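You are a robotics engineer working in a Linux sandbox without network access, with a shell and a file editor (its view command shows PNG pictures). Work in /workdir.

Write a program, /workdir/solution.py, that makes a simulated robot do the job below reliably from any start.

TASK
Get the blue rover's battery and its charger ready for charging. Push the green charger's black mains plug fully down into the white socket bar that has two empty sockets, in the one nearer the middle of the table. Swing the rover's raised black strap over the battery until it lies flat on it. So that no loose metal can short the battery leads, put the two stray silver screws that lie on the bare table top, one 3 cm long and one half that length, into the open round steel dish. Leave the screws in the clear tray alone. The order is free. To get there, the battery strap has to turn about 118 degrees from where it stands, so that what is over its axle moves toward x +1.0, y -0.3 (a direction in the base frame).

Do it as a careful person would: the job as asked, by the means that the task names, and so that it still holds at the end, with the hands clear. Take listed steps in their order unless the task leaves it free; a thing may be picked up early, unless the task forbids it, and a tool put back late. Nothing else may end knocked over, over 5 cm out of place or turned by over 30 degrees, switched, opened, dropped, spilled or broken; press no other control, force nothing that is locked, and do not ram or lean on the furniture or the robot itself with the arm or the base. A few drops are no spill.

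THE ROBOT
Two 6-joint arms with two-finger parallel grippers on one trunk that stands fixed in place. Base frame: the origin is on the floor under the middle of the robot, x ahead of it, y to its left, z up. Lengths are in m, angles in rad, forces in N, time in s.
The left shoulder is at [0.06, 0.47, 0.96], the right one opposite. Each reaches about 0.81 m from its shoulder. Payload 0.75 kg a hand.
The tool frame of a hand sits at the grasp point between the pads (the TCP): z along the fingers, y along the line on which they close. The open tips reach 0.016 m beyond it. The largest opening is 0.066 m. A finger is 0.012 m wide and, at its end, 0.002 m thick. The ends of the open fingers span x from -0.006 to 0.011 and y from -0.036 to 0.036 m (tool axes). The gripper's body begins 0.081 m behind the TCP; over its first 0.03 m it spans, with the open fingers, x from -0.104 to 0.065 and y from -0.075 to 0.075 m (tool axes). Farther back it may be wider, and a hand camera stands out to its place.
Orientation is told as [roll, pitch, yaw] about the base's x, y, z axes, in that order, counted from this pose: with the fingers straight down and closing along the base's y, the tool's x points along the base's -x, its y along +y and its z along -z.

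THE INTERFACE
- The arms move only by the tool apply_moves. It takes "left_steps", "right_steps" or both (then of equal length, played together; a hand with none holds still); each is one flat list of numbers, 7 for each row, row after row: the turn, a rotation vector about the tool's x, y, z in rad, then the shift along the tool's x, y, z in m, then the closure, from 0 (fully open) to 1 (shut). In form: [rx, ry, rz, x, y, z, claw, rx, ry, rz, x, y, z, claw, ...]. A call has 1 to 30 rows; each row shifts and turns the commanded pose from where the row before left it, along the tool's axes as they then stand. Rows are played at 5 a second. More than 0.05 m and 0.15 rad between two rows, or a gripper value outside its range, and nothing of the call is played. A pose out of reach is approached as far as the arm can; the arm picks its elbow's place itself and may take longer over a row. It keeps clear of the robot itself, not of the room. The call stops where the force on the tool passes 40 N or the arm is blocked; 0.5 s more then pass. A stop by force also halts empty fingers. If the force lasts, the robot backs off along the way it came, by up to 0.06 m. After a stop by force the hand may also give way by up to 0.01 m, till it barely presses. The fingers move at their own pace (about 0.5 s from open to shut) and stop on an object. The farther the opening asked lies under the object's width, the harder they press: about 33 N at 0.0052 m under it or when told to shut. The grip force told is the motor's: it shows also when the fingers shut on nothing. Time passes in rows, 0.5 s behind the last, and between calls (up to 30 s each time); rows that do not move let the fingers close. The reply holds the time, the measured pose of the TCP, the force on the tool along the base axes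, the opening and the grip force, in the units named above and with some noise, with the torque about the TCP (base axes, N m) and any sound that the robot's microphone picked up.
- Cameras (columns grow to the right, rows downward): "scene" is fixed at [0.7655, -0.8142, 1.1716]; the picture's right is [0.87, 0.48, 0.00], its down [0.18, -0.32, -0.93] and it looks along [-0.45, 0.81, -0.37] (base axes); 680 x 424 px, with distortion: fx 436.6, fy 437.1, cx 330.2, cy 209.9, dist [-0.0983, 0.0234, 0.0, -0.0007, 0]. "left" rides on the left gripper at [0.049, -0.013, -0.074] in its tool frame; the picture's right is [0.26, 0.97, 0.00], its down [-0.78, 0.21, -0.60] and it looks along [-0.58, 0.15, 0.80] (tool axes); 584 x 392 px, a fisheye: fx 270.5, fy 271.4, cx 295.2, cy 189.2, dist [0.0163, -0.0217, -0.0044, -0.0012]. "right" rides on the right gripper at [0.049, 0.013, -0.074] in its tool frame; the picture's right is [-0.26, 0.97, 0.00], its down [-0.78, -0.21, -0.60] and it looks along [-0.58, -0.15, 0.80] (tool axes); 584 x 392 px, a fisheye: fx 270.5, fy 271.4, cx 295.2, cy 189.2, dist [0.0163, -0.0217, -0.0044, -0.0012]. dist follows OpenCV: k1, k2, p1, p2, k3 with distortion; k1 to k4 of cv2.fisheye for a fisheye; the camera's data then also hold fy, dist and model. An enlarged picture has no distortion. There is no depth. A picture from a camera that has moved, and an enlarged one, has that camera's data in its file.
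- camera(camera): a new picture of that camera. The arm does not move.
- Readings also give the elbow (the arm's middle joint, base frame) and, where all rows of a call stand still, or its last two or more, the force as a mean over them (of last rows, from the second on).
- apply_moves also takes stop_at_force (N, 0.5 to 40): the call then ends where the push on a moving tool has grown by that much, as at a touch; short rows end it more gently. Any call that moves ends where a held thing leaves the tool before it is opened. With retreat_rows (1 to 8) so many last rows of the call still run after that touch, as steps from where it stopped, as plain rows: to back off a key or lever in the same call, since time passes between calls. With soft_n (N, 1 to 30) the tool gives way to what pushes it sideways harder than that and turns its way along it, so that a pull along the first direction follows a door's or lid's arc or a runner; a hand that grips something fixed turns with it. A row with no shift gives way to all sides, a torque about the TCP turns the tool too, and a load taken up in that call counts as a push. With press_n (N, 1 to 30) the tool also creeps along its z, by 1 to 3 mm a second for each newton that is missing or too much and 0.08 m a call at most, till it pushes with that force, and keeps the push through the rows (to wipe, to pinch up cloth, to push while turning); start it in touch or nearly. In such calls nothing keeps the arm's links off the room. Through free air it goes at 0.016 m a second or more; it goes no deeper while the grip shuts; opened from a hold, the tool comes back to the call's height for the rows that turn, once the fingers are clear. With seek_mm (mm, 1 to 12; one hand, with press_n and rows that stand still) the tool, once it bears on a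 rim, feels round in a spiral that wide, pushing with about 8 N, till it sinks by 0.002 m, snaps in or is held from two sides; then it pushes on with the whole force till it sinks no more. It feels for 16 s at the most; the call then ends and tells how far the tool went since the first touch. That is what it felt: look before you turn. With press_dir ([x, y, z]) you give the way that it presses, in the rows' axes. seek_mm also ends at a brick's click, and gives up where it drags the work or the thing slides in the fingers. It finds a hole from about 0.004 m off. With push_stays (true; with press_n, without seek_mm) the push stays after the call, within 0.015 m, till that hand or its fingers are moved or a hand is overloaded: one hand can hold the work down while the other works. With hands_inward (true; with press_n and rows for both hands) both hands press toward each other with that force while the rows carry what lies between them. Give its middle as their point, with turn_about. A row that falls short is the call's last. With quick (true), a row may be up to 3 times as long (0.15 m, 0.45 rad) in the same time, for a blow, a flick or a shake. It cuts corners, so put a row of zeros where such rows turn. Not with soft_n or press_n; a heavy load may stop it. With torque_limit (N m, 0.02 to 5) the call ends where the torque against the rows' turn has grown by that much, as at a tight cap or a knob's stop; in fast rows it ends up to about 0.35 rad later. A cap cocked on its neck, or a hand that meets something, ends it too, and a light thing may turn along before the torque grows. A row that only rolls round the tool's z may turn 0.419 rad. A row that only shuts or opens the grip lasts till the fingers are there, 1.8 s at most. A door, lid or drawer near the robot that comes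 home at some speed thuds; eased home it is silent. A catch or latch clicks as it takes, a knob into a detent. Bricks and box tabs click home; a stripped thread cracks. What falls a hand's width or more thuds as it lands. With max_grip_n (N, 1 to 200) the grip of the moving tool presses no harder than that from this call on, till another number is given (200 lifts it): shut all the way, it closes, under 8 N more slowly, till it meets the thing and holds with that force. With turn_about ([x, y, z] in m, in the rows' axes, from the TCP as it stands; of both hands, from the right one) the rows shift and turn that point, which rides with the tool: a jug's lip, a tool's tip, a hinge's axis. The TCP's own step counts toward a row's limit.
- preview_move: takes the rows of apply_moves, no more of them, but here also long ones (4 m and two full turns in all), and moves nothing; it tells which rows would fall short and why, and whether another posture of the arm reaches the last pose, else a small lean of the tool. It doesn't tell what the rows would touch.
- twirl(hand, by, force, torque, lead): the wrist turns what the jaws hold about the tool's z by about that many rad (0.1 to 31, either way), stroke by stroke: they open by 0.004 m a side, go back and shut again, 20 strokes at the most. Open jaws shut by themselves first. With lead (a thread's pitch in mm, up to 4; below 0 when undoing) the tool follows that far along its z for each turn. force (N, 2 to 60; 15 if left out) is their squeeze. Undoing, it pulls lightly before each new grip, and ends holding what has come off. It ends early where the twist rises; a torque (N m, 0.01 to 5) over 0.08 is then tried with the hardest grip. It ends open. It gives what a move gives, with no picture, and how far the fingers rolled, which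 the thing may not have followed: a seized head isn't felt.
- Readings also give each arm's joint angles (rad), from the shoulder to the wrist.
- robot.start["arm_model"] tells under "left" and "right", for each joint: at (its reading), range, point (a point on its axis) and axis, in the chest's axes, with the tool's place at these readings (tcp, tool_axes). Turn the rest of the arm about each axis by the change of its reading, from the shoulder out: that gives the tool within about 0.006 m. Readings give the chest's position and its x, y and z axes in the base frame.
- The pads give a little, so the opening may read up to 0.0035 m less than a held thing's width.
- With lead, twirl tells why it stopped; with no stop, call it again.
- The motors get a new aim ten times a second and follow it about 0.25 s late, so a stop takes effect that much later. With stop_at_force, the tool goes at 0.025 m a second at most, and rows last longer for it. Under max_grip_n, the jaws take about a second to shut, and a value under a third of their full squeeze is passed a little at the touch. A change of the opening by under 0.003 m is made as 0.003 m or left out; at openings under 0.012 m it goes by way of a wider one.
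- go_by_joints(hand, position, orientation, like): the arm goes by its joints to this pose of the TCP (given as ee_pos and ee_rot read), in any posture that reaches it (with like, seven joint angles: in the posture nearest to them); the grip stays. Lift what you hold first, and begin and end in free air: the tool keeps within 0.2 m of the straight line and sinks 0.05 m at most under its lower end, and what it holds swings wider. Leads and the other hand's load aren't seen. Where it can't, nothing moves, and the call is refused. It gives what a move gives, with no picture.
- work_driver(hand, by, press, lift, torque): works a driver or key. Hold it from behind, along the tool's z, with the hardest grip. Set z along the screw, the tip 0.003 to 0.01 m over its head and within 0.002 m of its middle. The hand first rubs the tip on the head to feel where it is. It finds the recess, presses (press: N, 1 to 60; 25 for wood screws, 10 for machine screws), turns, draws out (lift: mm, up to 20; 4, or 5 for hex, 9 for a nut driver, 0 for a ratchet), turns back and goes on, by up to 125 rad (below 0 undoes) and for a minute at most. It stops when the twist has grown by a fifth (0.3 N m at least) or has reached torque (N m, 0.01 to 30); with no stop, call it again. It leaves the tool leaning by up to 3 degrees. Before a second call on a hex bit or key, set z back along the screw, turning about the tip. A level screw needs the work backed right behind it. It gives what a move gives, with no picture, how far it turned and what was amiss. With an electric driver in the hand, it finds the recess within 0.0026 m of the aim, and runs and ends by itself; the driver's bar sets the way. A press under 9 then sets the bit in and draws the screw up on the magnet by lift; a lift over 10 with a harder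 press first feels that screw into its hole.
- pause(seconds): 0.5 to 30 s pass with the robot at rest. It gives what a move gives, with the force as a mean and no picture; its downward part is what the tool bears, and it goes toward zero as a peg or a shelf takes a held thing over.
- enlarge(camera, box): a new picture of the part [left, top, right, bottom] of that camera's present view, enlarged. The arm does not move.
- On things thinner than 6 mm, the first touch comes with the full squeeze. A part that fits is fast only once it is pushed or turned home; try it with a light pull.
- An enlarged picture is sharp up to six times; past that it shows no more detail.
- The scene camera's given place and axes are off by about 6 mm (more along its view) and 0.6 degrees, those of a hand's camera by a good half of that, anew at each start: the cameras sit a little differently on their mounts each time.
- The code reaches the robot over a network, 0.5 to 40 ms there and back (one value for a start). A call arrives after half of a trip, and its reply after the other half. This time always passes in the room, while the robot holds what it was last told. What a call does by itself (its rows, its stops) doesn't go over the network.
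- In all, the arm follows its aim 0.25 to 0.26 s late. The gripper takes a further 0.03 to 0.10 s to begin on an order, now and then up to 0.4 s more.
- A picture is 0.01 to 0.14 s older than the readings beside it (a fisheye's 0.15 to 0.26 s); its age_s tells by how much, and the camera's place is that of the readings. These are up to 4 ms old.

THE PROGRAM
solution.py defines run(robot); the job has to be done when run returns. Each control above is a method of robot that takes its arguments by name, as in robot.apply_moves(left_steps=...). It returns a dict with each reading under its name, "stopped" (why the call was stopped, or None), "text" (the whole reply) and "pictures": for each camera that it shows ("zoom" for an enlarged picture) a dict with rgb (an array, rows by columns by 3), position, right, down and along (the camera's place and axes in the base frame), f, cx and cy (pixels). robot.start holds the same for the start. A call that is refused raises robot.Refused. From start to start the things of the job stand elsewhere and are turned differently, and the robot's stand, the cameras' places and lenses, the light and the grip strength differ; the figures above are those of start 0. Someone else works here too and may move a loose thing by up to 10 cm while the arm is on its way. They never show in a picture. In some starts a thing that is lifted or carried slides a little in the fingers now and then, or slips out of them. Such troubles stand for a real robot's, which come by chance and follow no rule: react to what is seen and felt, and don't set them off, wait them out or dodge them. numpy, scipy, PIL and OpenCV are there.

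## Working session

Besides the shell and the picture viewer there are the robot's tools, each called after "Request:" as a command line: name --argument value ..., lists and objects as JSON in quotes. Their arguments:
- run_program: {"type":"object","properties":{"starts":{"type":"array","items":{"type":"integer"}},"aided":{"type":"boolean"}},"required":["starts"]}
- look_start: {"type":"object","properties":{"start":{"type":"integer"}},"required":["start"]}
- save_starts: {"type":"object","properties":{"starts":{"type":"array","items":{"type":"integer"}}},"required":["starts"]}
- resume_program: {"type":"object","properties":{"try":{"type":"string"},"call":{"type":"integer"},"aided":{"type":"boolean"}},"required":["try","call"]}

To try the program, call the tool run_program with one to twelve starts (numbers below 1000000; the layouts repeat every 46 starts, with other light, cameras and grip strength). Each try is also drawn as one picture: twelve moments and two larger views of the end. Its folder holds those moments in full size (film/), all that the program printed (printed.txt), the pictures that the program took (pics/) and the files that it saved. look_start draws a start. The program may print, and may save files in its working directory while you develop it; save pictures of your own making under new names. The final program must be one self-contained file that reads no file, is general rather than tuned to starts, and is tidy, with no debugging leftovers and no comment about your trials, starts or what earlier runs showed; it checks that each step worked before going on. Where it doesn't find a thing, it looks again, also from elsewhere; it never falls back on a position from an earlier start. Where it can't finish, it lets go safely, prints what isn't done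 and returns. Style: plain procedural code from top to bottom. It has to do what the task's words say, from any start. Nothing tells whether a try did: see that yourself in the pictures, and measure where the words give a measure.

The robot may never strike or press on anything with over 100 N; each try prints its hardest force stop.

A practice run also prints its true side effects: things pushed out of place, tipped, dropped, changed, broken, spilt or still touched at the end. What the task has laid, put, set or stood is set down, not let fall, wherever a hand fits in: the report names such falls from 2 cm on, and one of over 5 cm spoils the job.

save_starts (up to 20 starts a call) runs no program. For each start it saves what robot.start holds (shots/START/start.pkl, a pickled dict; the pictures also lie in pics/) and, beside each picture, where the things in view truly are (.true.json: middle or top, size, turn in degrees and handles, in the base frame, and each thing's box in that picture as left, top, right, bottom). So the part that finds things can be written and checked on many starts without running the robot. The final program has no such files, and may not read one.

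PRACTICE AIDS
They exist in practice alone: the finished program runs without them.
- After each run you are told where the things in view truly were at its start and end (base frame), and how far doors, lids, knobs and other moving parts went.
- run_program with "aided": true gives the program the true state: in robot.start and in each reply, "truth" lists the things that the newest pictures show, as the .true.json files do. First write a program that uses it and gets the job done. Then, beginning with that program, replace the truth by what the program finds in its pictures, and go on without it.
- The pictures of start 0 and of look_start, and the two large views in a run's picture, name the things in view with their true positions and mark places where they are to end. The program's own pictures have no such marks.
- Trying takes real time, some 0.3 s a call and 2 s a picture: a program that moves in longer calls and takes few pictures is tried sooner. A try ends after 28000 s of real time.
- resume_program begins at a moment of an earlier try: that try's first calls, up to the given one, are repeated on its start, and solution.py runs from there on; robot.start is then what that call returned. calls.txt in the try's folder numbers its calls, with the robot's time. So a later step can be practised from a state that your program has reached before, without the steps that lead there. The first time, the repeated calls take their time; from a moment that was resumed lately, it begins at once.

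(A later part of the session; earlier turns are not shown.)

```bash
cd /workdir; mkdir -p src; cat > src/a_core.py <<'E'
"""Plugs the charger in, clears two stray screws into the dish and folds the battery strap down.

Each arm first calibrates itself from its own camera. From then on all poses are true poses in the
base frame. A hand's pose is (tip, rot), where tip lies midway between the ends of the fingers.
"""
from types import SimpleNamespace

import cv2
import numpy as np
from scipy import ndimage
from scipy.optimize import least_squares
from scipy.spatial.transform import Rotation

# The robot.
UPPER_ARM, FOREARM, WRIST_TO_TIP, TCP_TO_TIP = 0.3059, 0.3, 0.2158, 0.016
ELBOW_KINK = 0.1974
FULL_OPENING = 0.066
FINGERS_DOWN = np.diag([-1.0, 1.0, -1.0])
TOOL_ON_WRIST = np.array([[0.0, 0.0, 1.0], [0.0, 1.0, 0.0], [-1.0, 0.0, 0.0]])
X, Y, UP = np.eye(3)

TABLE = 0.74


class Trouble(Exception):
    """A step did not work."""


# ---------------------------------------------------------------- geometry

def turn(vector):
    return Rotation.from_rotvec(vector).as_matrix()


def turn_vector(matrix):
    return Rotation.from_matrix(matrix).as_rotvec()


def unit(v):
    return v / np.linalg.norm(v, axis=-1, keepdims=True)


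def heading_of(v):
    return np.arctan2(v[1], v[0])


def along(angle):
    return np.array([np.cos(angle), np.sin(angle), 0.0])


def wrapped(angle, period=2 * np.pi):
    return (angle + period / 2) % period - period / 2


def forward(arm, q):
    """The hand's pose at six joint angles."""
    base = turn(UP * arm.side * q[0])
    upper = base @ turn(Y * (q[1] + ELBOW_KINK - np.pi / 2))
    fore = base @ turn(Y * (q[1] + q[2] - np.pi / 2))
    wrist = Rotation.from_euler("XYX", [arm.side * q[3], q[4], arm.side * q[5]]).as_matrix()
    rot = fore @ wrist @ TOOL_ON_WRIST
    return arm.shoulder + upper[:, 0] * UPPER_ARM + fore[:, 0] * FOREARM + rot[:, 2] * WRIST_TO_TIP, rot


def inverse(arm, tip, rot):
    """The joint angles for a pose; a stretched arm where the pose is too far off."""
    wrist = tip - rot[:, 2] * WRIST_TO_TIP - arm.shoulder
    span = min(np.linalg.norm(wrist), UPPER_ARM + FOREARM - 1e-6)
    bend = np.arccos((span ** 2 - UPPER_ARM ** 2 - FOREARM ** 2) / (2 * UPPER_ARM * FOREARM))
    rise = np.arcsin(unit(wrist)[2]) + np.arctan2(FOREARM * np.sin(bend), UPPER_ARM + FOREARM * np.cos(bend))
    shoulder, elbow = np.pi / 2 - ELBOW_KINK - rise, bend + ELBOW_KINK
    fore = turn(UP * heading_of(wrist)) @ turn(Y * (shoulder + elbow - np.pi / 2))
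    roll, pitch, twist = Rotation.from_matrix(fore.T @ rot @ TOOL_ON_WRIST.T).as_euler("XYX")
    return np.array([arm.side * heading_of(wrist), shoulder, elbow, arm.side * roll, pitch, arm.side * twist])


def reachable(arm, tip, rot):
    """True if the pose keeps clear of the joints' ends and of the stretched arm and wrist."""
    q = inverse(arm, tip, rot) - arm.offset
    return q[1] < 1.17 and 0.68 < q[2] < 2.7 and abs(q[3]) < 1.3 and 0.2 < q[4] < 2.05 and abs(q[5]) < 2.8


def outward(arm, point):
    return heading_of(point - arm.shoulder)


def leaning(arm, point, yaw, lean=0.0, sideways=0.0):
    """Fingers down at this yaw, then leant so that they point away from the shoulder."""
    out = outward(arm, point)
    return turn(along(out) * sideways) @ turn(along(out - np.pi / 2) * lean) @ turn(UP * yaw) @ FINGERS_DOWN


# ---------------------------------------------------------------- moving

def new_arm(robot, name):
    side = 1 if name == "right" else -1
    start = robot.start
    arm = SimpleNamespace(robot=robot, name=name, side=side, reply=start, closure=0.0, offset=np.zeros(6),
                          heading=np.ones(6), extra_lead=np.zeros((2, 6)))
    arm.shoulder = np.array(start["arm_model"][name]["point"][1]) + start["chest position"]
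    tip, rot = arm.sent = read_pose(arm)
    picture = start["pictures"][name]
    arm.mount = rot.T @ (picture["position"] - tip), rot.T @ picture_axes(picture)
    arm.aim = joints(arm)
    return arm


def read_pose(arm):
    """The hand's pose as the motors tell it."""
    rot = Rotation.from_euler("xyz", arm.reply[arm.name + "_ee_rot"]).as_matrix() @ FINGERS_DOWN
    return arm.reply[arm.name + "_ee_pos"] + rot[:, 2] * TCP_TO_TIP, rot


def joints(arm):
    return inverse(arm, *read_pose(arm)) + arm.offset


def pose(arm):
    return forward(arm, joints(arm))


def opening(arm):
    return arm.reply[arm.name + "_grip_width"]


def lead(arm, q):
    """How far each joint's command has to run ahead to overcome its friction and sag."""
    reach = np.linalg.norm((forward(arm, q)[0] - arm.shoulder)[:2]) - 0.38
    sag = np.array([0, -0.0095 - 0.04 * reach, 0.002 + 0.02 * reach, 0, 0, 0])
    friction = np.array([0.003, 0.018 + 0.022 * reach, 0.008, 0.004, 0.004, 0.004])
    return sag + arm.heading * friction + np.where(arm.heading > 0, *arm.extra_lead)


def send(arm, poses, rest=0, **options):
    """Commands these poses in turn, then some rows of rest. False if the robot stopped on the way."""
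    rows = []
    for tip, rot in poses:
        last_tip, last_rot = arm.sent
        shift = tip - last_tip - (rot - last_rot)[:, 2] * TCP_TO_TIP
        twist = turn_vector(last_rot.T @ rot)
        count = int(max(np.linalg.norm(shift) / 0.048, np.linalg.norm(twist) / 0.145)) + 1
        for k in range(count):
            rows.append([*twist / count, *(last_rot @ turn(twist * k / count)).T @ shift / count, arm.closure])
        arm.sent = tip, rot
    rows += [[0.0] * 6 + [arm.closure]] * rest
    for first in range(0, len(rows), 30):
        steps = [float(value) for row in rows[first:first + 30] for value in row]
        arm.reply = arm.robot.apply_moves(**{arm.name + "_steps": steps}, **options)
        if arm.reply["stopped"] or "out of reach" in arm.reply["text"]:
            arm.sent, arm.aim = read_pose(arm), joints(arm)
            return False
    return True


def follow(arm, path, free=True, **options):
    """Leads the joints along a path. In free air it also learns how far they trail."""
    poses, driven = [], np.zeros(6)
    for q in path:
        step = q - arm.aim
        heading = np.where(np.abs(step) > 2e-4, np.sign(step), arm.heading)
        driven = np.where(heading == arm.heading, driven, 0) + np.abs(step)
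        arm.heading, arm.aim = heading, q
        poses.append(forward(arm, q - arm.offset + lead(arm, q)))
    done = send(arm, poses, **options)
    if done and free:
        short = np.clip(arm.aim - joints(arm), -0.01, 0.01) * (driven > 0) * 0.7
        arm.extra_lead[(arm.heading < 0).astype(int), np.arange(6)] += short
        arm.extra_lead = np.clip(arm.extra_lead, -0.03, 0.03)
    return done


def eased(steps):
    """Fractions of a way of so many steps, with a slower start and end."""
    t = np.linspace(0, 1, int(steps * 1.25) + 2)[1:]
    return t - 0.4 * np.sin(2 * np.pi * t) / (2 * np.pi)


def glide(arm, tip, rot=None, step=0.03, **options):
    """Moves the fingertips along a straight line, with the wrist turning the way its joints allow."""
    start_tip, start_rot = forward(arm, arm.aim)
    rot = start_rot if rot is None else rot
    start, goal = arm.aim, inverse(arm, tip, rot)
    path = []
    for t in eased(max(np.linalg.norm(tip - start_tip) / step, np.abs(goal - start)[3:].max() / (4 * step))):
        between = forward(arm, start + (goal - start) * t)[1]
        path.append(inverse(arm, start_tip + (tip - start_tip) * t, between))
    return follow(arm, path, **options)


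def swing(arm, tip, rot, **options):
    """Moves joint by joint, for long ways high over the table."""
    start, goal = arm.aim, inverse(arm, tip, rot)
    steps = max(np.linalg.norm(tip - forward(arm, start)[0]) / 0.035, np.abs(goal - start).max() / 0.11)
    return follow(arm, [start + (goal - start) * t for t in eased(steps)], **options)


def settle(arm, tolerance=0.001, tries=5):
    """Corrects the joints until the hand stands at its aim."""
    goal = arm.aim
    for _ in range(tries):
        now = joints(arm)
        if np.linalg.norm(pose(arm)[0] - forward(arm, goal)[0]) < tolerance and np.abs(goal - now).max() < 0.01:
            break
        arm.aim = np.where(np.abs(goal - now) > 0.0012, now, goal)
        follow(arm, [goal], rest=1)
    arm.aim = goal


def set_fingers(arm, width, **options):
    arm.closure = float(np.clip(1 - width / FULL_OPENING, 0, 1))
    send(arm, [], rest=4, **options)


def wake(arm):
    """Raises the hand a little by an absolute move, so that the commanded pose is known."""
    tip, rot = read_pose(arm)
    tcp = np.array([tip[0], tip[1], 1.04])
    arm.reply = arm.robot.go_by_joints(hand=arm.name, position=tcp.tolist(), orientation=[0.0, 0.0, 0.0])
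    arm.sent, arm.aim = (tcp - UP * TCP_TO_TIP, FINGERS_DOWN), joints(arm)


# ---------------------------------------------------------------- looking

def picture_axes(picture):
    return Rotation.from_matrix(np.transpose([picture["right"], picture["down"], picture["along"]])).as_matrix()


def place_camera(arm, shot):
    """Gives a shot the camera's place and axes, from the joint readings that it was taken at."""
    shot.hand = tip, rot = forward(arm, shot.readings + arm.offset)
    shot.eye, shot.axes = tip + rot @ arm.mount[0], rot @ arm.mount[1]
    return shot


def as_shot(arm, picture):
    shot = SimpleNamespace(rgb=picture["rgb"], focal=np.array([picture["f"], picture.get("fy", picture["f"])]),
                           centre=np.array([picture["cx"], picture["cy"]]), dist=picture.get("dist"),
                           readings=inverse(arm, *read_pose(arm)), opening=opening(arm))
    return place_camera(arm, shot)


def look(arm):
    """A whole picture of the hand's camera, once the arm is at rest."""
    arm.reply = arm.robot.pause(seconds=0.5)
    return as_shot(arm, arm.robot.camera(camera=arm.name)["pictures"][arm.name])


def zoom(arm, point, radius):
    """An enlarged picture of what lies within radius of a point, once the arm is at rest."""
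    arm.reply = arm.robot.pause(seconds=0.5)
    whole = as_shot(arm, arm.robot.start["pictures"][arm.name])
    size = np.array(whole.rgb.shape[1::-1])
    half = np.clip(whole.focal[0] * np.arctan(radius / np.linalg.norm(point - whole.eye)), 30, 150)
    middle = np.clip(project(whole, point), half, size - half)
    box = [int(value) for value in (*middle - half, *middle + half)]
    return as_shot(arm, arm.robot.enlarge(camera=arm.name, box=box)["pictures"]["zoom"])


def fisheye_radius(shot, angle):
    return angle * np.polyval([*shot.dist[::-1], 1], angle ** 2)


def to_pixels(shot, local):
    """Pixels of points given in the camera's own axes."""
    if shot.dist is None:
        return local[..., :2] / np.maximum(local[..., 2:], 1e-6) * shot.focal + shot.centre
    off_axis = np.linalg.norm(local[..., :2], axis=-1, keepdims=True) + 1e-12
    angle = np.minimum(np.arctan2(off_axis, local[..., 2:]), 1.3)
    return local[..., :2] / off_axis * fisheye_radius(shot, angle) * shot.focal + shot.centre


def project(shot, points):
    return to_pixels(shot, (points - shot.eye) @ shot.axes)


def local_rays(shot, pixels):
    flat = (pixels - shot.centre) / shot.focal
    if shot.dist is not None:
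        radius = np.linalg.norm(flat, axis=-1, keepdims=True) + 1e-12
        angles = np.linspace(0, 1.3, 400)
        flat = flat / radius * np.tan(np.interp(radius, fisheye_radius(shot, angles), angles))
    return unit(np.concatenate([flat, np.ones_like(flat[..., :1])], axis=-1))


def on_level(shot, pixels, height):
    """Where the pixels' rays meet a level plane."""
    rays = local_rays(shot, pixels) @ shot.axes.T
    return shot.eye + rays * (height - shot.eye[2]) / np.minimum(rays[..., 2:], -1e-3)


def level_grid(middle, half, cell):
    """Points of a level square, laid out like a picture with x to the right and y downward."""
    offsets = np.arange(-round(half / cell), round(half / cell) + 1) * cell
    return middle + offsets[None, :, None] * X + offsets[:, None, None] * Y


def sample(image, pixels, fill=0):
    pixels = pixels.astype(np.float32)
    return cv2.remap(image, pixels[..., 0], pixels[..., 1], cv2.INTER_LINEAR, borderValue=(fill,) * 3)


def stance(arm, point, distance, twist=0.0, sideways=0.0):
    """The most upright pose from which the camera sees a point, clear of the fingers, at this distance."""
    sight = arm.mount[1] @ unit(np.array([0.0, -0.33, 1.0]))
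    for lean in np.arange(-0.15, 1.1, 0.05):
        rot = leaning(arm, point, outward(arm, point) + twist, lean, sideways)
        tip = point - rot @ (sight * distance + arm.mount[0])
        if reachable(arm, tip, rot):
            return tip, rot
    return None
E
cat > src/z_tour.py <<'E'

def run(robot):
    left, right = new_arm(robot, "left"), new_arm(robot, "right")
    wake(left); wake(right)
    print('sync', (inverse(left,*left.sent)-joints(left)).round(3), (inverse(right,*right.sent)-joints(right)).round(3))
    L=[];Rr=[];Z=[];E=[]
    for x,y,d,tw,sw in [(0.45,0.2,0.27,0.0,0.0),(0.55,0.2,0.3,1.0,0.25),(0.55,0.32,0.27,1.5,-0.2),(0.42,0.34,0.27,0.5,0.3),(0.45,0.28,0.33,-0.6,-0.3),(0.62,0.28,0.3,-1.1,0.2),(0.62,0.15,0.3,0,-0.25),(0.5,0.27,0.27,0.5,0)]:
        p=np.array([x,y,0.84]);s=stance(left,p,d,tw,sw)
        if s is None: print('none',x,y);continue
        swing(left,*s);L.append(look(left));E.append(left.aim-joints(left))
    L.append(zoom(left,p,0.11))
    swing(left,np.array([0.33,0.45,1.05]),FINGERS_DOWN)
    stops=[(0.42,-0.1,0.0,0.25),(0.42,-0.26,-1.0,-0.2),(0.42,-0.42,0.2,0.3),(0.56,-0.42,1.2,-0.25),(0.70,-0.42,0.3,0.2),(0.70,-0.26,-0.7,0.0),(0.56,-0.26,-1.3,0.3),(0.56,-0.1,0.0,-0.3),(0.70,-0.1,0.7,0.2),(0.66,0.04,0,0),(0.52,0.04,1.0,0.2)]
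    for x,y,tw,sw in stops:
        p=np.array([x,y,TABLE]);s=stance(right,p,0.29,tw,sw)
        if s is None: print('none',x,y);continue
        swing(right,*s);Rr.append(look(right));Z.append(zoom(right,p,0.11));E.append(right.aim-joints(right))
    for s in L+Rr+Z: pass
    import pickle
    pickle.dump(dict(L=L,R=Rr,Z=Z,E=E,truth=robot.start.get('truth'),start={k:v for k,v in robot.start.items()}),open('tour.pkl','wb'))
E
cat > dev/t1.py <<'E'
import sys,pickle
exec(open('src/a_core.py').read())
robot=SimpleNamespace(start=pickle.load(open('shots/0/start.pkl','rb')))
left, right = new_arm(robot, "left"), new_arm(robot, "right")
print(joints(left),robot.start['left_joint angles'],left.mount)
for x,y,d,tw,sw in [(0.45,0.2,0.27,0.0,0.0),(0.55,0.2,0.3,1.0,0.25),(0.55,0.32,0.27,1.5,-0.2),(0.42,0.34,0.27,0.5,0.3),(0.45,0.28,0.33,-0.6,-0.3),(0.62,0.28,0.3,-1.1,0.2),(0.62,0.15,0.3,0,-0.25),(0.5,0.27,0.27,0.5,0)]:
    s=stance(left,np.array([x,y,0.84]),d,tw,sw); print(x,y,s and (s[0].round(2),inverse(left,*s).round(2)))
for x,y,tw,sw in [(0.42,-0.1,0.0,0.25),(0.42,-0.26,-1.0,-0.2),(0.42,-0.42,0.2,0.3),(0.56,-0.42,1.2,-0.25),(0.70,-0.42,0.3,0.2),(0.70,-0.26,-0.7,0.0),(0.56,-0.26,-1.3,0.3),(0.56,-0.1,0.0,-0.3),(0.70,-0.1,0.7,0.2),(0.66,0.04,0,0),(0.52,0.04,1.0,0.2)]:
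    s=stance(right,np.array([x,y,0.74]),0.29,tw,sw); print(x,y,s and (s[0].round(2),inverse(right,*s).round(2)))
E
python3 dev/t1.py; cat src/a_core.py src/z_tour.py > solution.py
```

```text
[9.29784076e-01 4.10695743e-01 1.10100505e+00 1.23623576e-03
 1.64328871e+00 9.29820355e-01] [0.93, 0.414, 0.0, 1.098, 0.002, 1.644, 0.93] (array([ 0.04815867, -0.01386959, -0.08911188]), array([[ 0.25783809, -0.77570258, -0.57602519],
       [ 0.96618532,  0.20556336,  0.15565873],
       [-0.00233521, -0.59668183,  0.80247451]]))
0.45 0.2 (array([0.44, 0.2 , 1.01]), array([0.62, 0.51, 0.95, 0.  , 1.83, 0.02]))
0.55 0.2 (array([0.48, 0.14, 1.02]), array([ 0.78,  0.66,  0.7 , -0.27,  1.75,  1.21]))
0.55 0.32 (array([0.56, 0.32, 1.01]), array([0.22, 0.63, 0.75, 0.2 , 1.77, 1.46]))
0.42 0.34 (array([0.39, 0.27, 0.99]), array([ 0.66,  0.27,  1.41, -0.24,  1.69,  0.84]))
0.45 0.28 (array([0.47, 0.36, 1.05]), array([ 0.13,  0.42,  0.99,  0.25,  1.96, -0.87]))
0.62 0.28 (array([0.56, 0.29, 1.03]), array([ 0.42,  0.55,  0.83, -0.21,  1.63, -1.05]))
0.62 0.15 (array([0.56, 0.22, 1.02]), array([ 0.35,  0.56,  0.88,  0.28,  1.48, -0.13]))
0.5 0.27 (array([0.49, 0.25, 1.01]), array([0.47, 0.6 , 0.8 , 0.01, 1.89, 0.55]))
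0.42 -0.1 (array([ 0.44, -0.13,  0.93]), array([ 0.63,  0.73,  0.87,  0.22,  1.73, -0.17]))
0.42 -0.26 (array([ 0.4 , -0.19,  0.91]), array([ 0.78,  0.47,  1.36, -0.15,  1.51,  1.29]))
0.42 -0.42 (array([ 0.41, -0.47,  0.92]), array([-0.16,  0.21,  1.74,  0.24,  1.42, -0.58]))
0.56 -0.42 (array([ 0.56, -0.41,  0.93]), array([ 0.22,  0.72,  0.88, -0.23,  1.72, -1.07]))
0.7 -0.42 (array([ 0.63, -0.46,  0.91]), array([-0.07,  0.74,  0.88,  0.22,  1.4 , -0.46]))
0.7 -0.26 (array([ 0.62, -0.25,  0.91]), array([ 0.38,  0.77,  0.83, -0.02,  1.29,  0.76]))
0.56 -0.26 (array([ 0.57, -0.27,  0.93]), array([0.25, 0.75, 0.83, 0.3 , 1.61, 1.16]))
0.56 -0.1 (array([ 0.48, -0.08,  0.91]), array([ 0.87,  0.8 ,  0.8 , -0.31,  1.51,  0.23]))
0.7 -0.1 (array([ 0.63, -0.2 ,  0.89]), array([ 0.37,  0.8 ,  0.9 ,  0.28,  1.08, -0.91]))
0.66 0.04 (array([ 0.56, -0.03,  0.88]), array([ 0.72,  0.84,  0.88, -0.01,  0.93,  0.02]))
0.52 0.04 (array([ 0.51, -0.06,  0.9 ]), array([ 0.65,  0.86,  0.71,  0.24,  1.36, -1.18]))
```

```bash
cd /workdir; sed -i 's/ELBOW_KINK = 0.1974/ELBOW_KINK = 0.1959/' src/a_core.py; cat > dev/wrap.py <<'E'


_inner_run = run
def run(robot):
    import pickle, traceback, time, sys, io
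    log = []
    class Tap:
        start = robot.start
        Refused = robot.Refused
        truth = {t['name']: t for t in robot.start.get('truth', [])}
        def __getattr__(self, name):
            def call(**k):
                r = getattr(robot, name)(**k)
                for t in r.get('truth', []) or []: Tap.truth[t['name']] = t
                log.append((name, k, r))
                return r
            return call
    global CALLS
    CALLS = log
    try:
        _inner_run(Tap())
    finally:
        pickle.dump((robot.start, log, Tap.truth), open('calls.pkl', 'wb'))
E
cat src/a_core.py src/z_tour.py dev/wrap.py > solution.py
```

```text
(no output)
```

Request:
run_program --starts '[0,1,3,4,5,8,13,28]' --aided true

```text
start 0: the program ran to its end; ended at 96 s after 84 calls; force stops 0; side effects: none; picture: runs/007_start0/film.png
truly, at the start (base frame, m): battery charger plug middle [0.516, -0.228, 0.761], turned -20.0 degrees; socket middle [0.402, -0.31, 0.768], turned 90.0 degrees; battery strap middle [0.522, 0.259, 0.88], turned to 120.0 degrees (shut -3.0, open 170.0); long screw middle [0.581, -0.152, 0.742], turned -73.0 degrees; steel parts dish middle [0.619, -0.243, 0.752], turned 154.0 degrees; short screw middle [0.492, -0.411, 0.742], turned 83.0 degrees; balance wire middle [0.5, 0.121, 0.798]; balance wire middle [0.503, 0.119, 0.799]; balance wire middle [0.506, 0.118, 0.798]; balance wire middle [0.508, 0.118, 0.798]; balance board middle [0.39, 0.055, 0.744], turned 90.0 degrees; start button middle [0.457, -0.038, 0.788], slid to -0.0 (shut 0.0, open 0.002); balance board lead middle [0.394, 0.011, 0.746]; battery power lead middle [0.534, 0.092, 0.799]; battery return lead middle [0.545, 0.09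, 0.796]; charger mode switch middle [0.457, -0.08, 0.789], slid to 0.0 (shut 0.0, open 0.01)
truly, at the end (base frame, m): battery charger plug middle [0.516, -0.228, 0.761], turned -20.0 degrees; socket middle [0.402, -0.31, 0.768], turned 90.0 degrees; battery strap middle [0.522, 0.259, 0.88], turned to 120.0 degrees (shut -3.0, open 170.0); long screw middle [0.581, -0.152, 0.742], turned -73.0 degrees; steel parts dish middle [0.619, -0.243, 0.752], turned 154.0 degrees; short screw middle [0.492, -0.411, 0.742], turned 83.0 degrees; charger mode switch middle [0.457, -0.08, 0.789], slid to 0.0 (shut 0.0, open 0.01); start button middle [0.457, -0.038, 0.788], slid to -0.0 (shut 0.0, open 0.002); charge current dial middle [0.458, -0.121, 0.793], turned to 0.0 degrees (shut 0.0, open 180.0); battery charger middle [0.435, -0.085, 0.762], turned 90.0 degrees; yellow battery plug middle [0.55, -0.021, 0.747], turned -90.0 degrees; white balance plug middle [0.506, 0.023, 0.743], turned 40.0 degrees; battery power lead middle [0.534, 0.092, 0.799]; battery return lead middle [0.545, 0.09, 0.796]; main switch middle [0.655, -0.04, 0.774], slid to 0.0 (shut 0.0, open 0.01); balance wire middle [0.508, 0.118, 0.798]
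truly, parts that move: battery strap turns from -3 (shut) to 170 (open) degrees: 120 at the start, 120 to 120 on the way, 120 at the end; start button slides from 0 (shut) to 2 (open) mm: -0 at the start, -0 to -0 on the way, -0 at the end; charger mode switch slides from 0 (shut) to 10 (open) mm: 0 at the start, 0 to 0 on the way, 0 at the end; drive wheel turns from 0 (shut) to 360 (open) degrees: 0 at the start, 0 to 0 on the way, 0 at the end; charge current dial turns from 0 (shut) to 180 (open) degrees: 0 at the start, 0 to 0 on the way, 0 at the end; drive wheel turns from 0 (shut) to 360 (open) degrees: 0 at the start, 0 to 0 on the way, 0 at the end; drive wheel turns from 0 (shut) to 360 (open) degrees: 0 at the start, 0 to 0 on the way, 0 at the end; light switch slides from 0 (shut) to 3 (open) mm: 0 at the start, 0 to 0 on the way, 0 at the end
sync [-0.    -0.009 -0.022 -0.001  0.012 -0.   ] [-0.002 -0.031  0.002  0.    -0.004  0.001]

start 1: the program ran to its end; ended at 94 s after 84 calls; force stops 0; side effects: none; picture: runs/007_start1/film.png
truly, at the start (base frame, m): battery charger plug middle [0.551, -0.242, 0.761], turned -173.0 degrees; socket middle [0.402, -0.31, 0.768], turned 90.0 degrees; battery strap middle [0.522, 0.259, 0.88], turned to 120.0 degrees (shut -3.0, open 170.0); long screw middle [0.609, -0.078, 0.742], turned -84.0 degrees; steel parts dish middle [0.649, -0.225, 0.752], turned 78.0 degrees; short screw middle [0.552, -0.317, 0.742], turned 160.0 degrees; motor nut middle [0.491, 0.228, 0.827], turned 75.0 degrees; balance wire middle [0.5, 0.121, 0.798]; balance wire middle [0.503, 0.119, 0.799]; balance wire middle [0.506, 0.118, 0.798]; balance wire middle [0.508, 0.118, 0.798]; balance board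 middle [0.39, 0.055, 0.744], turned 90.0 degrees; battery power lead middle [0.534, 0.092, 0.799]; balance board lead middle [0.394, 0.011, 0.746]; drive wheel middle [0.443, 0.258, 0.778], turned to 0.0 degrees (shut 0.0, open 360.0); start button middle [0.457, -0.038, 0.788], slid to -0.0 (shut 0.0, open 0.002)
truly, at the end (base frame, m): battery charger plug middle [0.551, -0.242, 0.761], turned -173.0 degrees; socket middle [0.402, -0.31, 0.768], turned 90.0 degrees; battery strap middle [0.522, 0.259, 0.88], turned to 120.0 degrees (shut -3.0, open 170.0); long screw middle [0.609, -0.078, 0.742], turned -84.0 degrees; steel parts dish middle [0.649, -0.225, 0.752], turned 78.0 degrees; short screw middle [0.552, -0.317, 0.742], turned 160.0 degrees; charger mode switch middle [0.457, -0.08, 0.789], slid to 0.0 (shut 0.0, open 0.01); start button middle [0.457, -0.038, 0.788], slid to -0.0 (shut 0.0, open 0.002); charge current dial middle [0.458, -0.121, 0.793], turned to 0.0 degrees (shut 0.0, open 180.0); battery charger middle [0.435, -0.085, 0.762], turned 90.0 degrees; yellow battery plug middle [0.55, -0.021, 0.747], turned -90.0 degrees; white balance plug middle [0.506, 0.022, 0.743], turned 40.0 degrees; battery power lead middle [0.534, 0.092, 0.799]; battery return lead middle [0.545, 0.09, 0.796]; main switch middle [0.655, -0.04, 0.774], slid to 0.0 (shut 0.0, open 0.01); battery charger cord middle [0.492, -0.199, 0.753]
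truly, parts that move: battery strap turns from -3 (shut) to 170 (open) degrees: 120 at the start, 120 to 120 on the way, 120 at the end; drive wheel turns from 0 (shut) to 360 (open) degrees: 0 at the start, 0 to 0 on the way, 0 at the end; start button slides from 0 (shut) to 2 (open) mm: -0 at the start, -0 to -0 on the way, -0 at the end; charge current dial turns from 0 (shut) to 180 (open) degrees: 0 at the start, 0 to 0 on the way, 0 at the end; drive wheel turns from 0 (shut) to 360 (open) degrees: 0 at the start, 0 to 0 on the way, 0 at the end; drive wheel turns from 0 (shut) to 360 (open) degrees: 0 at the start, 0 to 0 on the way, 0 at the end; charger mode switch slides from 0 (shut) to 10 (open) mm: 0 at the start, 0 to 0 on the way, 0 at the end; light switch slides from 0 (shut) to 3 (open) mm: 0 at the start, 0 to 0 on the way, 0 at the end
sync [ 0.    -0.011 -0.018 -0.     0.011  0.002] [-0.    -0.009  0.009 -0.001 -0.01  -0.   ]

start 3: the program ran to its end; ended at 98 s after 84 calls; force stops 0; side effects: none; picture: runs/007_start3/film.png
truly, at the start (base frame, m): battery charger plug middle [0.48, -0.364, 0.761], turned 118.0 degrees; socket middle [0.352, -0.36, 0.768], turned 90.0 degrees; battery strap middle [0.472, 0.209, 0.88], turned to 120.0 degrees (shut -3.0, open 170.0); long screw middle [0.54, -0.081, 0.742], turned 144.0 degrees; steel parts dish middle [0.577, -0.263, 0.752], turned -128.0 degrees; short screw middle [0.548, -0.382, 0.742], turned -9.0 degrees; balance wire middle [0.45, 0.071, 0.798]; balance wire middle [0.453, 0.069, 0.799]; balance wire middle [0.456, 0.068, 0.798]; motor nut middle [0.417, 0.186, 0.827], turned 75.0 degrees; balance wire middle [0.458, 0.068, 0.798]; battery power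 lead middle [0.484, 0.042, 0.799]; battery return lead middle [0.495, 0.04, 0.796]; start button middle [0.407, -0.088, 0.788], slid to -0.0 (shut 0.0, open 0.002); balance board middle [0.34, 0.005, 0.744], turned 90.0 degrees; balance board lead middle [0.344, -0.039, 0.746]
truly, at the end (base frame, m): battery charger plug middle [0.48, -0.364, 0.761], turned 118.0 degrees; socket middle [0.352, -0.36, 0.768], turned 90.0 degrees; battery strap middle [0.472, 0.209, 0.88], turned to 120.0 degrees (shut -3.0, open 170.0); long screw middle [0.54, -0.081, 0.742], turned 144.0 degrees; steel parts dish middle [0.577, -0.263, 0.752], turned -128.0 degrees; short screw middle [0.548, -0.382, 0.742], turned -9.0 degrees; battery return lead middle [0.495, 0.04, 0.796]; battery power lead middle [0.484, 0.042, 0.799]; main switch middle [0.605, -0.09, 0.774], slid to 0.0 (shut 0.0, open 0.01); start button middle [0.407, -0.088, 0.788], slid to -0.0 (shut 0.0, open 0.002); yellow battery plug middle [0.5, -0.071, 0.747], turned -90.0 degrees; charger mode switch middle [0.407, -0.13, 0.789], slid to 0.0 (shut 0.0, open 0.01); balance wire middle [0.458, 0.068, 0.798]; balance wire middle [0.456, 0.068, 0.798]; switch box middle [0.605, -0.07, 0.755], turned 90.0 degrees; balance wire middle [0.453, 0.069, 0.799]
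truly, parts that move: battery strap turns from -3 (shut) to 170 (open) degrees: 120 at the start, 120 to 120 on the way, 120 at the end; start button slides from 0 (shut) to 2 (open) mm: -0 at the start, -0 to -0 on the way, -0 at the end; charge current dial turns from 0 (shut) to 180 (open) degrees: 0 at the start, 0 to 0 on the way, 0 at the end; charger mode switch slides from 0 (shut) to 10 (open) mm: 0 at the start, 0 to 0 on the way, 0 at the end; drive wheel turns from 0 (shut) to 360 (open) degrees: 0 at the start, 0 to 0 on the way, 0 at the end; light switch slides from 0 (shut) to 3 (open) mm: 0 at the start, 0 to 0 on the way, 0 at the end; reverse switch slides from 0 (shut) to 3 (open) mm: 0 at the start, 0 to 0 on the way, 0 at the end; test button slides from 0 (shut) to 1 (open) mm: -0 at the start, -0 to -0 on the way, -0 at the end
sync [-0.001 -0.001 -0.02  -0.001  0.01   0.   ] [-0.001 -0.019  0.004  0.001 -0.007 -0.001]

start 4: the program ran to its end; ended at 95 s after 84 calls; force stops 0; side effects: none; picture: runs/007_start4/film.png
truly, at the start (base frame, m): battery charger plug middle [0.48, -0.298, 0.761], turned 52.0 degrees; socket middle [0.352, -0.36, 0.768], turned 90.0 degrees; battery strap middle [0.472, 0.209, 0.88], turned to 120.0 degrees (shut -3.0, open 170.0); steel parts dish middle [0.577, -0.314, 0.752], turned -9.0 degrees; motor nut middle [0.416, 0.186, 0.827], turned 75.0 degrees; motor nut middle [0.441, 0.178, 0.827], turned 75.0 degrees; balance wire middle [0.45, 0.071, 0.798]; balance wire middle [0.453, 0.069, 0.799]; balance wire middle [0.456, 0.068, 0.798]; balance wire middle [0.458, 0.068, 0.798]; motor nut middle [0.425, 0.215, 0.827], turned 75.0 degrees; motor nut middle [0.45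, 0.209, 0.827], turned 75.0 degrees; battery power lead middle [0.484, 0.042, 0.799]; battery return lead middle [0.495, 0.04, 0.796]; charge current dial middle [0.408, -0.171, 0.793], turned to 0.0 degrees (shut 0.0, open 180.0); balance board middle [0.34, 0.005, 0.744], turned 90.0 degrees
truly, at the end (base frame, m): battery charger plug middle [0.48, -0.298, 0.761], turned 52.0 degrees; socket middle [0.352, -0.36, 0.768], turned 90.0 degrees; battery strap middle [0.472, 0.209, 0.88], turned to 120.0 degrees (shut -3.0, open 170.0); long screw middle [0.615, -0.144, 0.742], turned 157.0 degrees; steel parts dish middle [0.577, -0.314, 0.752], turned -9.0 degrees; battery return lead middle [0.495, 0.04, 0.796]; battery power lead middle [0.484, 0.042, 0.799]; start button middle [0.407, -0.088, 0.788], slid to -0.0 (shut 0.0, open 0.002); yellow battery plug middle [0.5, -0.071, 0.747], turned -90.0 degrees; main switch middle [0.605, -0.09, 0.774], slid to 0.0 (shut 0.0, open 0.01); charger mode switch middle [0.407, -0.13, 0.789], slid to 0.0 (shut 0.0, open 0.01); switch box middle [0.605, -0.07, 0.755], turned 90.0 degrees; balance wire middle [0.458, 0.068, 0.798]; balance wire middle [0.456, 0.068, 0.798]; white balance plug middle [0.456, -0.027, 0.743], turned 40.0 degrees; balance wire middle [0.453, 0.069, 0.799]
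truly, parts that move: battery strap turns from -3 (shut) to 170 (open) degrees: 120 at the start, 120 to 120 on the way, 120 at the end; charge current dial turns from 0 (shut) to 180 (open) degrees: 0 at the start, 0 to 0 on the way, 0 at the end; charger mode switch slides from 0 (shut) to 10 (open) mm: 0 at the start, 0 to 0 on the way, 0 at the end; drive wheel turns from 0 (shut) to 360 (open) degrees: 0 at the start, 0 to 0 on the way, 0 at the end; start button slides from 0 (shut) to 2 (open) mm: -0 at the start, -0 to -0 on the way, -0 at the end; test button slides from 0 (shut) to 1 (open) mm: -0 at the start, -0 to -0 on the way, -0 at the end; light switch slides from 0 (shut) to 3 (open) mm: 0 at the start, 0 to 0 on the way, 0 at the end; reverse switch slides from 0 (shut) to 3 (open) mm: 0 at the start, 0 to 0 on the way, 0 at the end
sync [-0.001 -0.006 -0.024 -0.001  0.015  0.001] [-0.    -0.006  0.004  0.001 -0.008  0.002]

start 5: the program ran to its end; ended at 97 s after 84 calls; force stops 0; side effects: none; picture: runs/007_start5/film.png
truly, at the start (base frame, m): battery charger plug middle [0.5, -0.277, 0.761], turned -136.0 degrees; socket middle [0.352, -0.31, 0.768], turned 90.0 degrees; battery strap middle [0.472, 0.259, 0.88], turned to 120.0 degrees (shut -3.0, open 170.0); long screw middle [0.63, -0.076, 0.742], turned 10.0 degrees; steel parts dish middle [0.588, -0.169, 0.752], turned -144.0 degrees; short screw middle [0.592, -0.352, 0.742], turned -1.0 degrees; balance wire middle [0.45, 0.121, 0.798]; balance wire middle [0.453, 0.119, 0.799]; balance wire middle [0.456, 0.118, 0.798]; balance wire middle [0.458, 0.118, 0.798]; motor nut middle [0.417, 0.236, 0.827], turned 75.0 degrees; battery power lead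 middle [0.484, 0.092, 0.799]; start button middle [0.407, -0.038, 0.788], slid to -0.0 (shut 0.0, open 0.002); battery return lead middle [0.495, 0.09, 0.796]; balance board middle [0.34, 0.055, 0.744], turned 90.0 degrees; balance board lead middle [0.344, 0.011, 0.746]
truly, at the end (base frame, m): battery charger plug middle [0.5, -0.277, 0.761], turned -136.0 degrees; socket middle [0.352, -0.31, 0.768], turned 90.0 degrees; battery strap middle [0.472, 0.259, 0.88], turned to 120.0 degrees (shut -3.0, open 170.0); long screw middle [0.63, -0.076, 0.742], turned 10.0 degrees; steel parts dish middle [0.588, -0.169, 0.752], turned -144.0 degrees; short screw middle [0.592, -0.352, 0.742], turned -1.0 degrees; charger mode switch middle [0.407, -0.08, 0.789], slid to 0.0 (shut 0.0, open 0.01); start button middle [0.407, -0.038, 0.788], slid to -0.0 (shut 0.0, open 0.002); charge current dial middle [0.408, -0.121, 0.793], turned to 0.0 degrees (shut 0.0, open 180.0); main switch middle [0.605, -0.04, 0.774], slid to 0.0 (shut 0.0, open 0.01); yellow battery plug middle [0.5, -0.021, 0.747], turned -90.0 degrees; switch box middle [0.605, -0.02, 0.755], turned 90.0 degrees; battery return lead middle [0.495, 0.09, 0.796]; battery power lead middle [0.484, 0.092, 0.799]; battery charger middle [0.385, -0.085, 0.762], turned 90.0 degrees; white balance plug middle [0.456, 0.022, 0.743], turned 40.0 degrees
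truly, parts that move: battery strap turns from -3 (shut) to 170 (open) degrees: 120 at the start, 120 to 120 on the way, 120 at the end; start button slides from 0 (shut) to 2 (open) mm: -0 at the start, -0 to -0 on the way, -0 at the end; charge current dial turns from 0 (shut) to 180 (open) degrees: 0 at the start, 0 to 0 on the way, 0 at the end; drive wheel turns from 0 (shut) to 360 (open) degrees: 0 at the start, 0 to 0 on the way, 0 at the end; charger mode switch slides from 0 (shut) to 10 (open) mm: 0 at the start, 0 to 0 on the way, 0 at the end; test button slides from 0 (shut) to 1 (open) mm: -0 at the start, -0 to -0 on the way, -0 at the end; light switch slides from 0 (shut) to 3 (open) mm: 0 at the start, 0 to 0 on the way, 0 at the end; reverse switch slides from 0 (shut) to 3 (open) mm: 0 at the start, 0 to 0 on the way, 0 at the end
sync [ 0.001 -0.005 -0.02  -0.     0.01   0.004] [ 0.    -0.011  0.008 -0.    -0.008  0.   ]

start 8: the program ran to its end; ended at 95 s after 84 calls; force stops 0; side effects: none; picture: runs/007_start8/film.png
truly, at the start (base frame, m): battery charger plug middle [0.45, -0.195, 0.761], turned 15.0 degrees; socket middle [0.352, -0.21, 0.768], turned 90.0 degrees; battery strap middle [0.472, 0.359, 0.88], turned to 120.0 degrees (shut -3.0, open 170.0); long screw middle [0.559, 0.009, 0.742], turned -132.0 degrees; steel parts dish middle [0.567, -0.087, 0.752], turned 127.0 degrees; short screw middle [0.42, -0.283, 0.742], turned 63.0 degrees; charge current dial middle [0.408, -0.021, 0.793], turned to 0.0 degrees (shut 0.0, open 180.0); charger mode switch middle [0.407, 0.02, 0.789], slid to 0.0 (shut 0.0, open 0.01); battery charger cord middle [0.448, -0.159, 0.753]; battery charger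 middle [0.385, 0.015, 0.762], turned 90.0 degrees; start button middle [0.407, 0.062, 0.788], slid to -0.0 (shut 0.0, open 0.002); balance board lead middle [0.344, 0.111, 0.746]; motor nut middle [0.417, 0.336, 0.827], turned 75.0 degrees; motor nut middle [0.441, 0.328, 0.827], turned 75.0 degrees; balance wire middle [0.45, 0.221, 0.798]; balance wire middle [0.453, 0.219, 0.799]
truly, at the end (base frame, m): battery charger plug middle [0.45, -0.195, 0.761], turned 15.0 degrees; socket middle [0.352, -0.21, 0.768], turned 90.0 degrees; battery strap middle [0.472, 0.359, 0.88], turned to 120.0 degrees (shut -3.0, open 170.0); long screw middle [0.559, 0.009, 0.742], turned -132.0 degrees; steel parts dish middle [0.567, -0.087, 0.752], turned 127.0 degrees; short screw middle [0.42, -0.283, 0.742], turned 63.0 degrees; charge current dial middle [0.408, -0.021, 0.793], turned to 0.0 degrees (shut 0.0, open 180.0); charger mode switch middle [0.407, 0.02, 0.789], slid to 0.0 (shut 0.0, open 0.01); battery charger cord middle [0.448, -0.159, 0.753]; main switch middle [0.605, 0.06, 0.774], slid to 0.0 (shut 0.0, open 0.01); start button middle [0.407, 0.062, 0.788], slid to -0.0 (shut 0.0, open 0.002); battery charger middle [0.385, 0.015, 0.762], turned 90.0 degrees; yellow battery plug middle [0.5, 0.079, 0.747], turned -90.0 degrees; slotted wall panel middle [0.407, 0.433, 0.849], turned 75.0 degrees; switch box middle [0.605, 0.08, 0.755], turned 90.0 degrees; wire offcut middle [0.675, -0.018, 0.741], turned 48.0 degrees
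truly, parts that move: battery strap turns from -3 (shut) to 170 (open) degrees: 120 at the start, 120 to 120 on the way, 120 at the end; charge current dial turns from 0 (shut) to 180 (open) degrees: 0 at the start, 0 to 0 on the way, 0 at the end; charger mode switch slides from 0 (shut) to 10 (open) mm: 0 at the start, 0 to 0 on the way, 0 at the end; start button slides from 0 (shut) to 2 (open) mm: -0 at the start, -0 to -0 on the way, -0 at the end; drive wheel turns from 0 (shut) to 360 (open) degrees: 0 at the start, 0 to 0 on the way, 0 at the end; kitchen scale tare button slides from 0 (shut) to 2 (open) mm: -0 at the start, -0 to -0 on the way, -0 at the end; main switch slides from 0 (shut) to 10 (open) mm: 0 at the start, 0 to 0 on the way, 0 at the end
sync [-0.    -0.035  0.002  0.003 -0.002 -0.   ] [-0.001 -0.013 -0.018  0.002  0.006  0.001]

start 13: the program ran to its end; ended at 96 s after 84 calls; force stops 0; side effects: none; picture: runs/007_start13/film.png
truly, at the start (base frame, m): battery charger plug middle [0.568, -0.123, 0.761], turned -100.0 degrees; socket middle [0.352, -0.26, 0.768], turned 90.0 degrees; battery strap middle [0.472, 0.309, 0.88], turned to 120.0 degrees (shut -3.0, open 170.0); long screw middle [0.573, -0.038, 0.742], turned -101.0 degrees; steel parts dish middle [0.579, -0.231, 0.752], turned -20.0 degrees; balance wire middle [0.45, 0.171, 0.798]; balance wire middle [0.453, 0.169, 0.799]; balance wire middle [0.456, 0.168, 0.798]; balance wire middle [0.458, 0.168, 0.798]; motor nut middle [0.417, 0.286, 0.827], turned 75.0 degrees; start button middle [0.407, 0.012, 0.788], slid to -0.0 (shut 0.0, open 0.002); battery power lead middle [0.484, 0.142, 0.799]; motor nut middle [0.441, 0.278,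 0.827], turned 75.0 degrees; balance board middle [0.34, 0.105, 0.744], turned 90.0 degrees; battery return lead middle [0.495, 0.14, 0.796]; balance board lead middle [0.344, 0.061, 0.746]
truly, at the end (base frame, m): battery charger plug middle [0.568, -0.123, 0.761], turned -100.0 degrees; socket middle [0.352, -0.26, 0.768], turned 90.0 degrees; battery strap middle [0.472, 0.309, 0.88], turned to 120.0 degrees (shut -3.0, open 170.0); long screw middle [0.573, -0.038, 0.742], turned -101.0 degrees; steel parts dish middle [0.579, -0.231, 0.752], turned -20.0 degrees; charge current dial middle [0.408, -0.071, 0.793], turned to 0.0 degrees (shut 0.0, open 180.0); charger mode switch middle [0.407, -0.03, 0.789], slid to 0.0 (shut 0.0, open 0.01); start button middle [0.407, 0.012, 0.788], slid to -0.0 (shut 0.0, open 0.002); main switch middle [0.605, 0.01, 0.774], slid to 0.0 (shut 0.0, open 0.01); battery charger cord middle [0.481, -0.14, 0.753]; yellow battery plug middle [0.5, 0.029, 0.747], turned -90.0 degrees; battery charger middle [0.385, -0.035, 0.762], turned 90.0 degrees; switch box middle [0.605, 0.03, 0.755], turned 90.0 degrees; white balance plug middle [0.456, 0.072, 0.743], turned 40.0 degrees; battery return lead middle [0.495, 0.14, 0.796]; battery power lead middle [0.484, 0.142, 0.799]
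truly, parts that move: battery strap turns from -3 (shut) to 170 (open) degrees: 120 at the start, 120 to 120 on the way, 120 at the end; start button slides from 0 (shut) to 2 (open) mm: -0 at the start, -0 to -0 on the way, -0 at the end; charge current dial turns from 0 (shut) to 180 (open) degrees: 0 at the start, 0 to 0 on the way, 0 at the end; drive wheel turns from 0 (shut) to 360 (open) degrees: 0 at the start, 0 to 0 on the way, 0 at the end; charger mode switch slides from 0 (shut) to 10 (open) mm: 0 at the start, 0 to 0 on the way, 0 at the end; main switch slides from 0 (shut) to 10 (open) mm: 0 at the start, 0 to 0 on the way, 0 at the end; kitchen scale tare button slides from 0 (shut) to 2 (open) mm: -0 at the start, -0 to -0 on the way, -0 at the end
sync [-0.    -0.014 -0.016  0.     0.007 -0.   ] [-0.002 -0.01  -0.     0.002 -0.001  0.   ]

start 28: the program ran to its end; ended at 97 s after 84 calls; force stops 0; side effects: none; picture: runs/007_start28/film.png
truly, at the start (base frame, m): battery charger plug middle [0.481, -0.145, 0.76], turned 180.0 degrees; socket middle [0.352, -0.31, 0.768], turned 90.0 degrees; battery strap middle [0.472, 0.259, 0.88], turned to 120.0 degrees (shut -3.0, open 170.0); long screw middle [0.582, -0.147, 0.742], turned 167.0 degrees; steel parts dish middle [0.58, -0.222, 0.752], turned 92.0 degrees; short screw middle [0.522, -0.289, 0.742], turned 161.0 degrees; charge current dial middle [0.408, -0.121, 0.793], turned to 0.0 degrees (shut 0.0, open 180.0); motor nut middle [0.416, 0.236, 0.827], turned 75.0 degrees; balance wire middle [0.45, 0.121, 0.798]; balance wire middle [0.453, 0.119, 0.799]; balance wire middle [0.456, 0.118, 0.798]; motor nut middle [0.441, 0.228, 0.827], turned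 75.0 degrees; balance wire middle [0.458, 0.118, 0.798]; charger mode switch middle [0.407, -0.08, 0.789], slid to 0.0 (shut 0.0, open 0.01); battery power lead middle [0.484, 0.092, 0.799]; motor nut middle [0.425, 0.265, 0.827], turned 75.0 degrees
truly, at the end (base frame, m): battery charger plug middle [0.481, -0.145, 0.76], turned 180.0 degrees; socket middle [0.352, -0.31, 0.768], turned 90.0 degrees; battery strap middle [0.472, 0.259, 0.88], turned to 120.0 degrees (shut -3.0, open 170.0); long screw middle [0.582, -0.147, 0.742], turned 167.0 degrees; steel parts dish middle [0.58, -0.222, 0.752], turned 92.0 degrees; charger mode switch middle [0.407, -0.08, 0.789], slid to 0.0 (shut 0.0, open 0.01); main switch middle [0.605, -0.04, 0.774], slid to 0.0 (shut 0.0, open 0.01); start button middle [0.407, -0.038, 0.788], slid to -0.0 (shut 0.0, open 0.002); charge current dial middle [0.408, -0.121, 0.793], turned to 0.0 degrees (shut 0.0, open 180.0); yellow battery plug middle [0.5, -0.021, 0.747], turned -90.0 degrees; battery charger cord middle [0.474, -0.148, 0.752]; switch box middle [0.605, -0.02, 0.755], turned 90.0 degrees; battery return lead middle [0.495, 0.09, 0.796]; battery power lead middle [0.484, 0.092, 0.799]; battery charger middle [0.385, -0.085, 0.762], turned 90.0 degrees; white balance plug middle [0.456, 0.023, 0.743], turned 40.0 degrees
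truly, parts that move: battery strap turns from -3 (shut) to 170 (open) degrees: 120 at the start, 120 to 120 on the way, 120 at the end; charge current dial turns from 0 (shut) to 180 (open) degrees: 0 at the start, 0 to 0 on the way, 0 at the end; charger mode switch slides from 0 (shut) to 10 (open) mm: 0 at the start, 0 to 0 on the way, 0 at the end; start button slides from 0 (shut) to 2 (open) mm: -0 at the start, -0 to -0 on the way, -0 at the end; drive wheel turns from 0 (shut) to 360 (open) degrees: 0 at the start, 0 to 0 on the way, 0 at the end; test button slides from 0 (shut) to 1 (open) mm: -0 at the start, -0 to -0 on the way, -0 at the end; light switch slides from 0 (shut) to 3 (open) mm: 0 at the start, 0 to 0 on the way, 0 at the end; reverse switch slides from 0 (shut) to 3 (open) mm: 0 at the start, 0 to 0 on the way, 0 at the end
sync [ 0.001 -0.009 -0.025 -0.002  0.013  0.001] [-0.001 -0.011 -0.018  0.004  0.01  -0.001]
```

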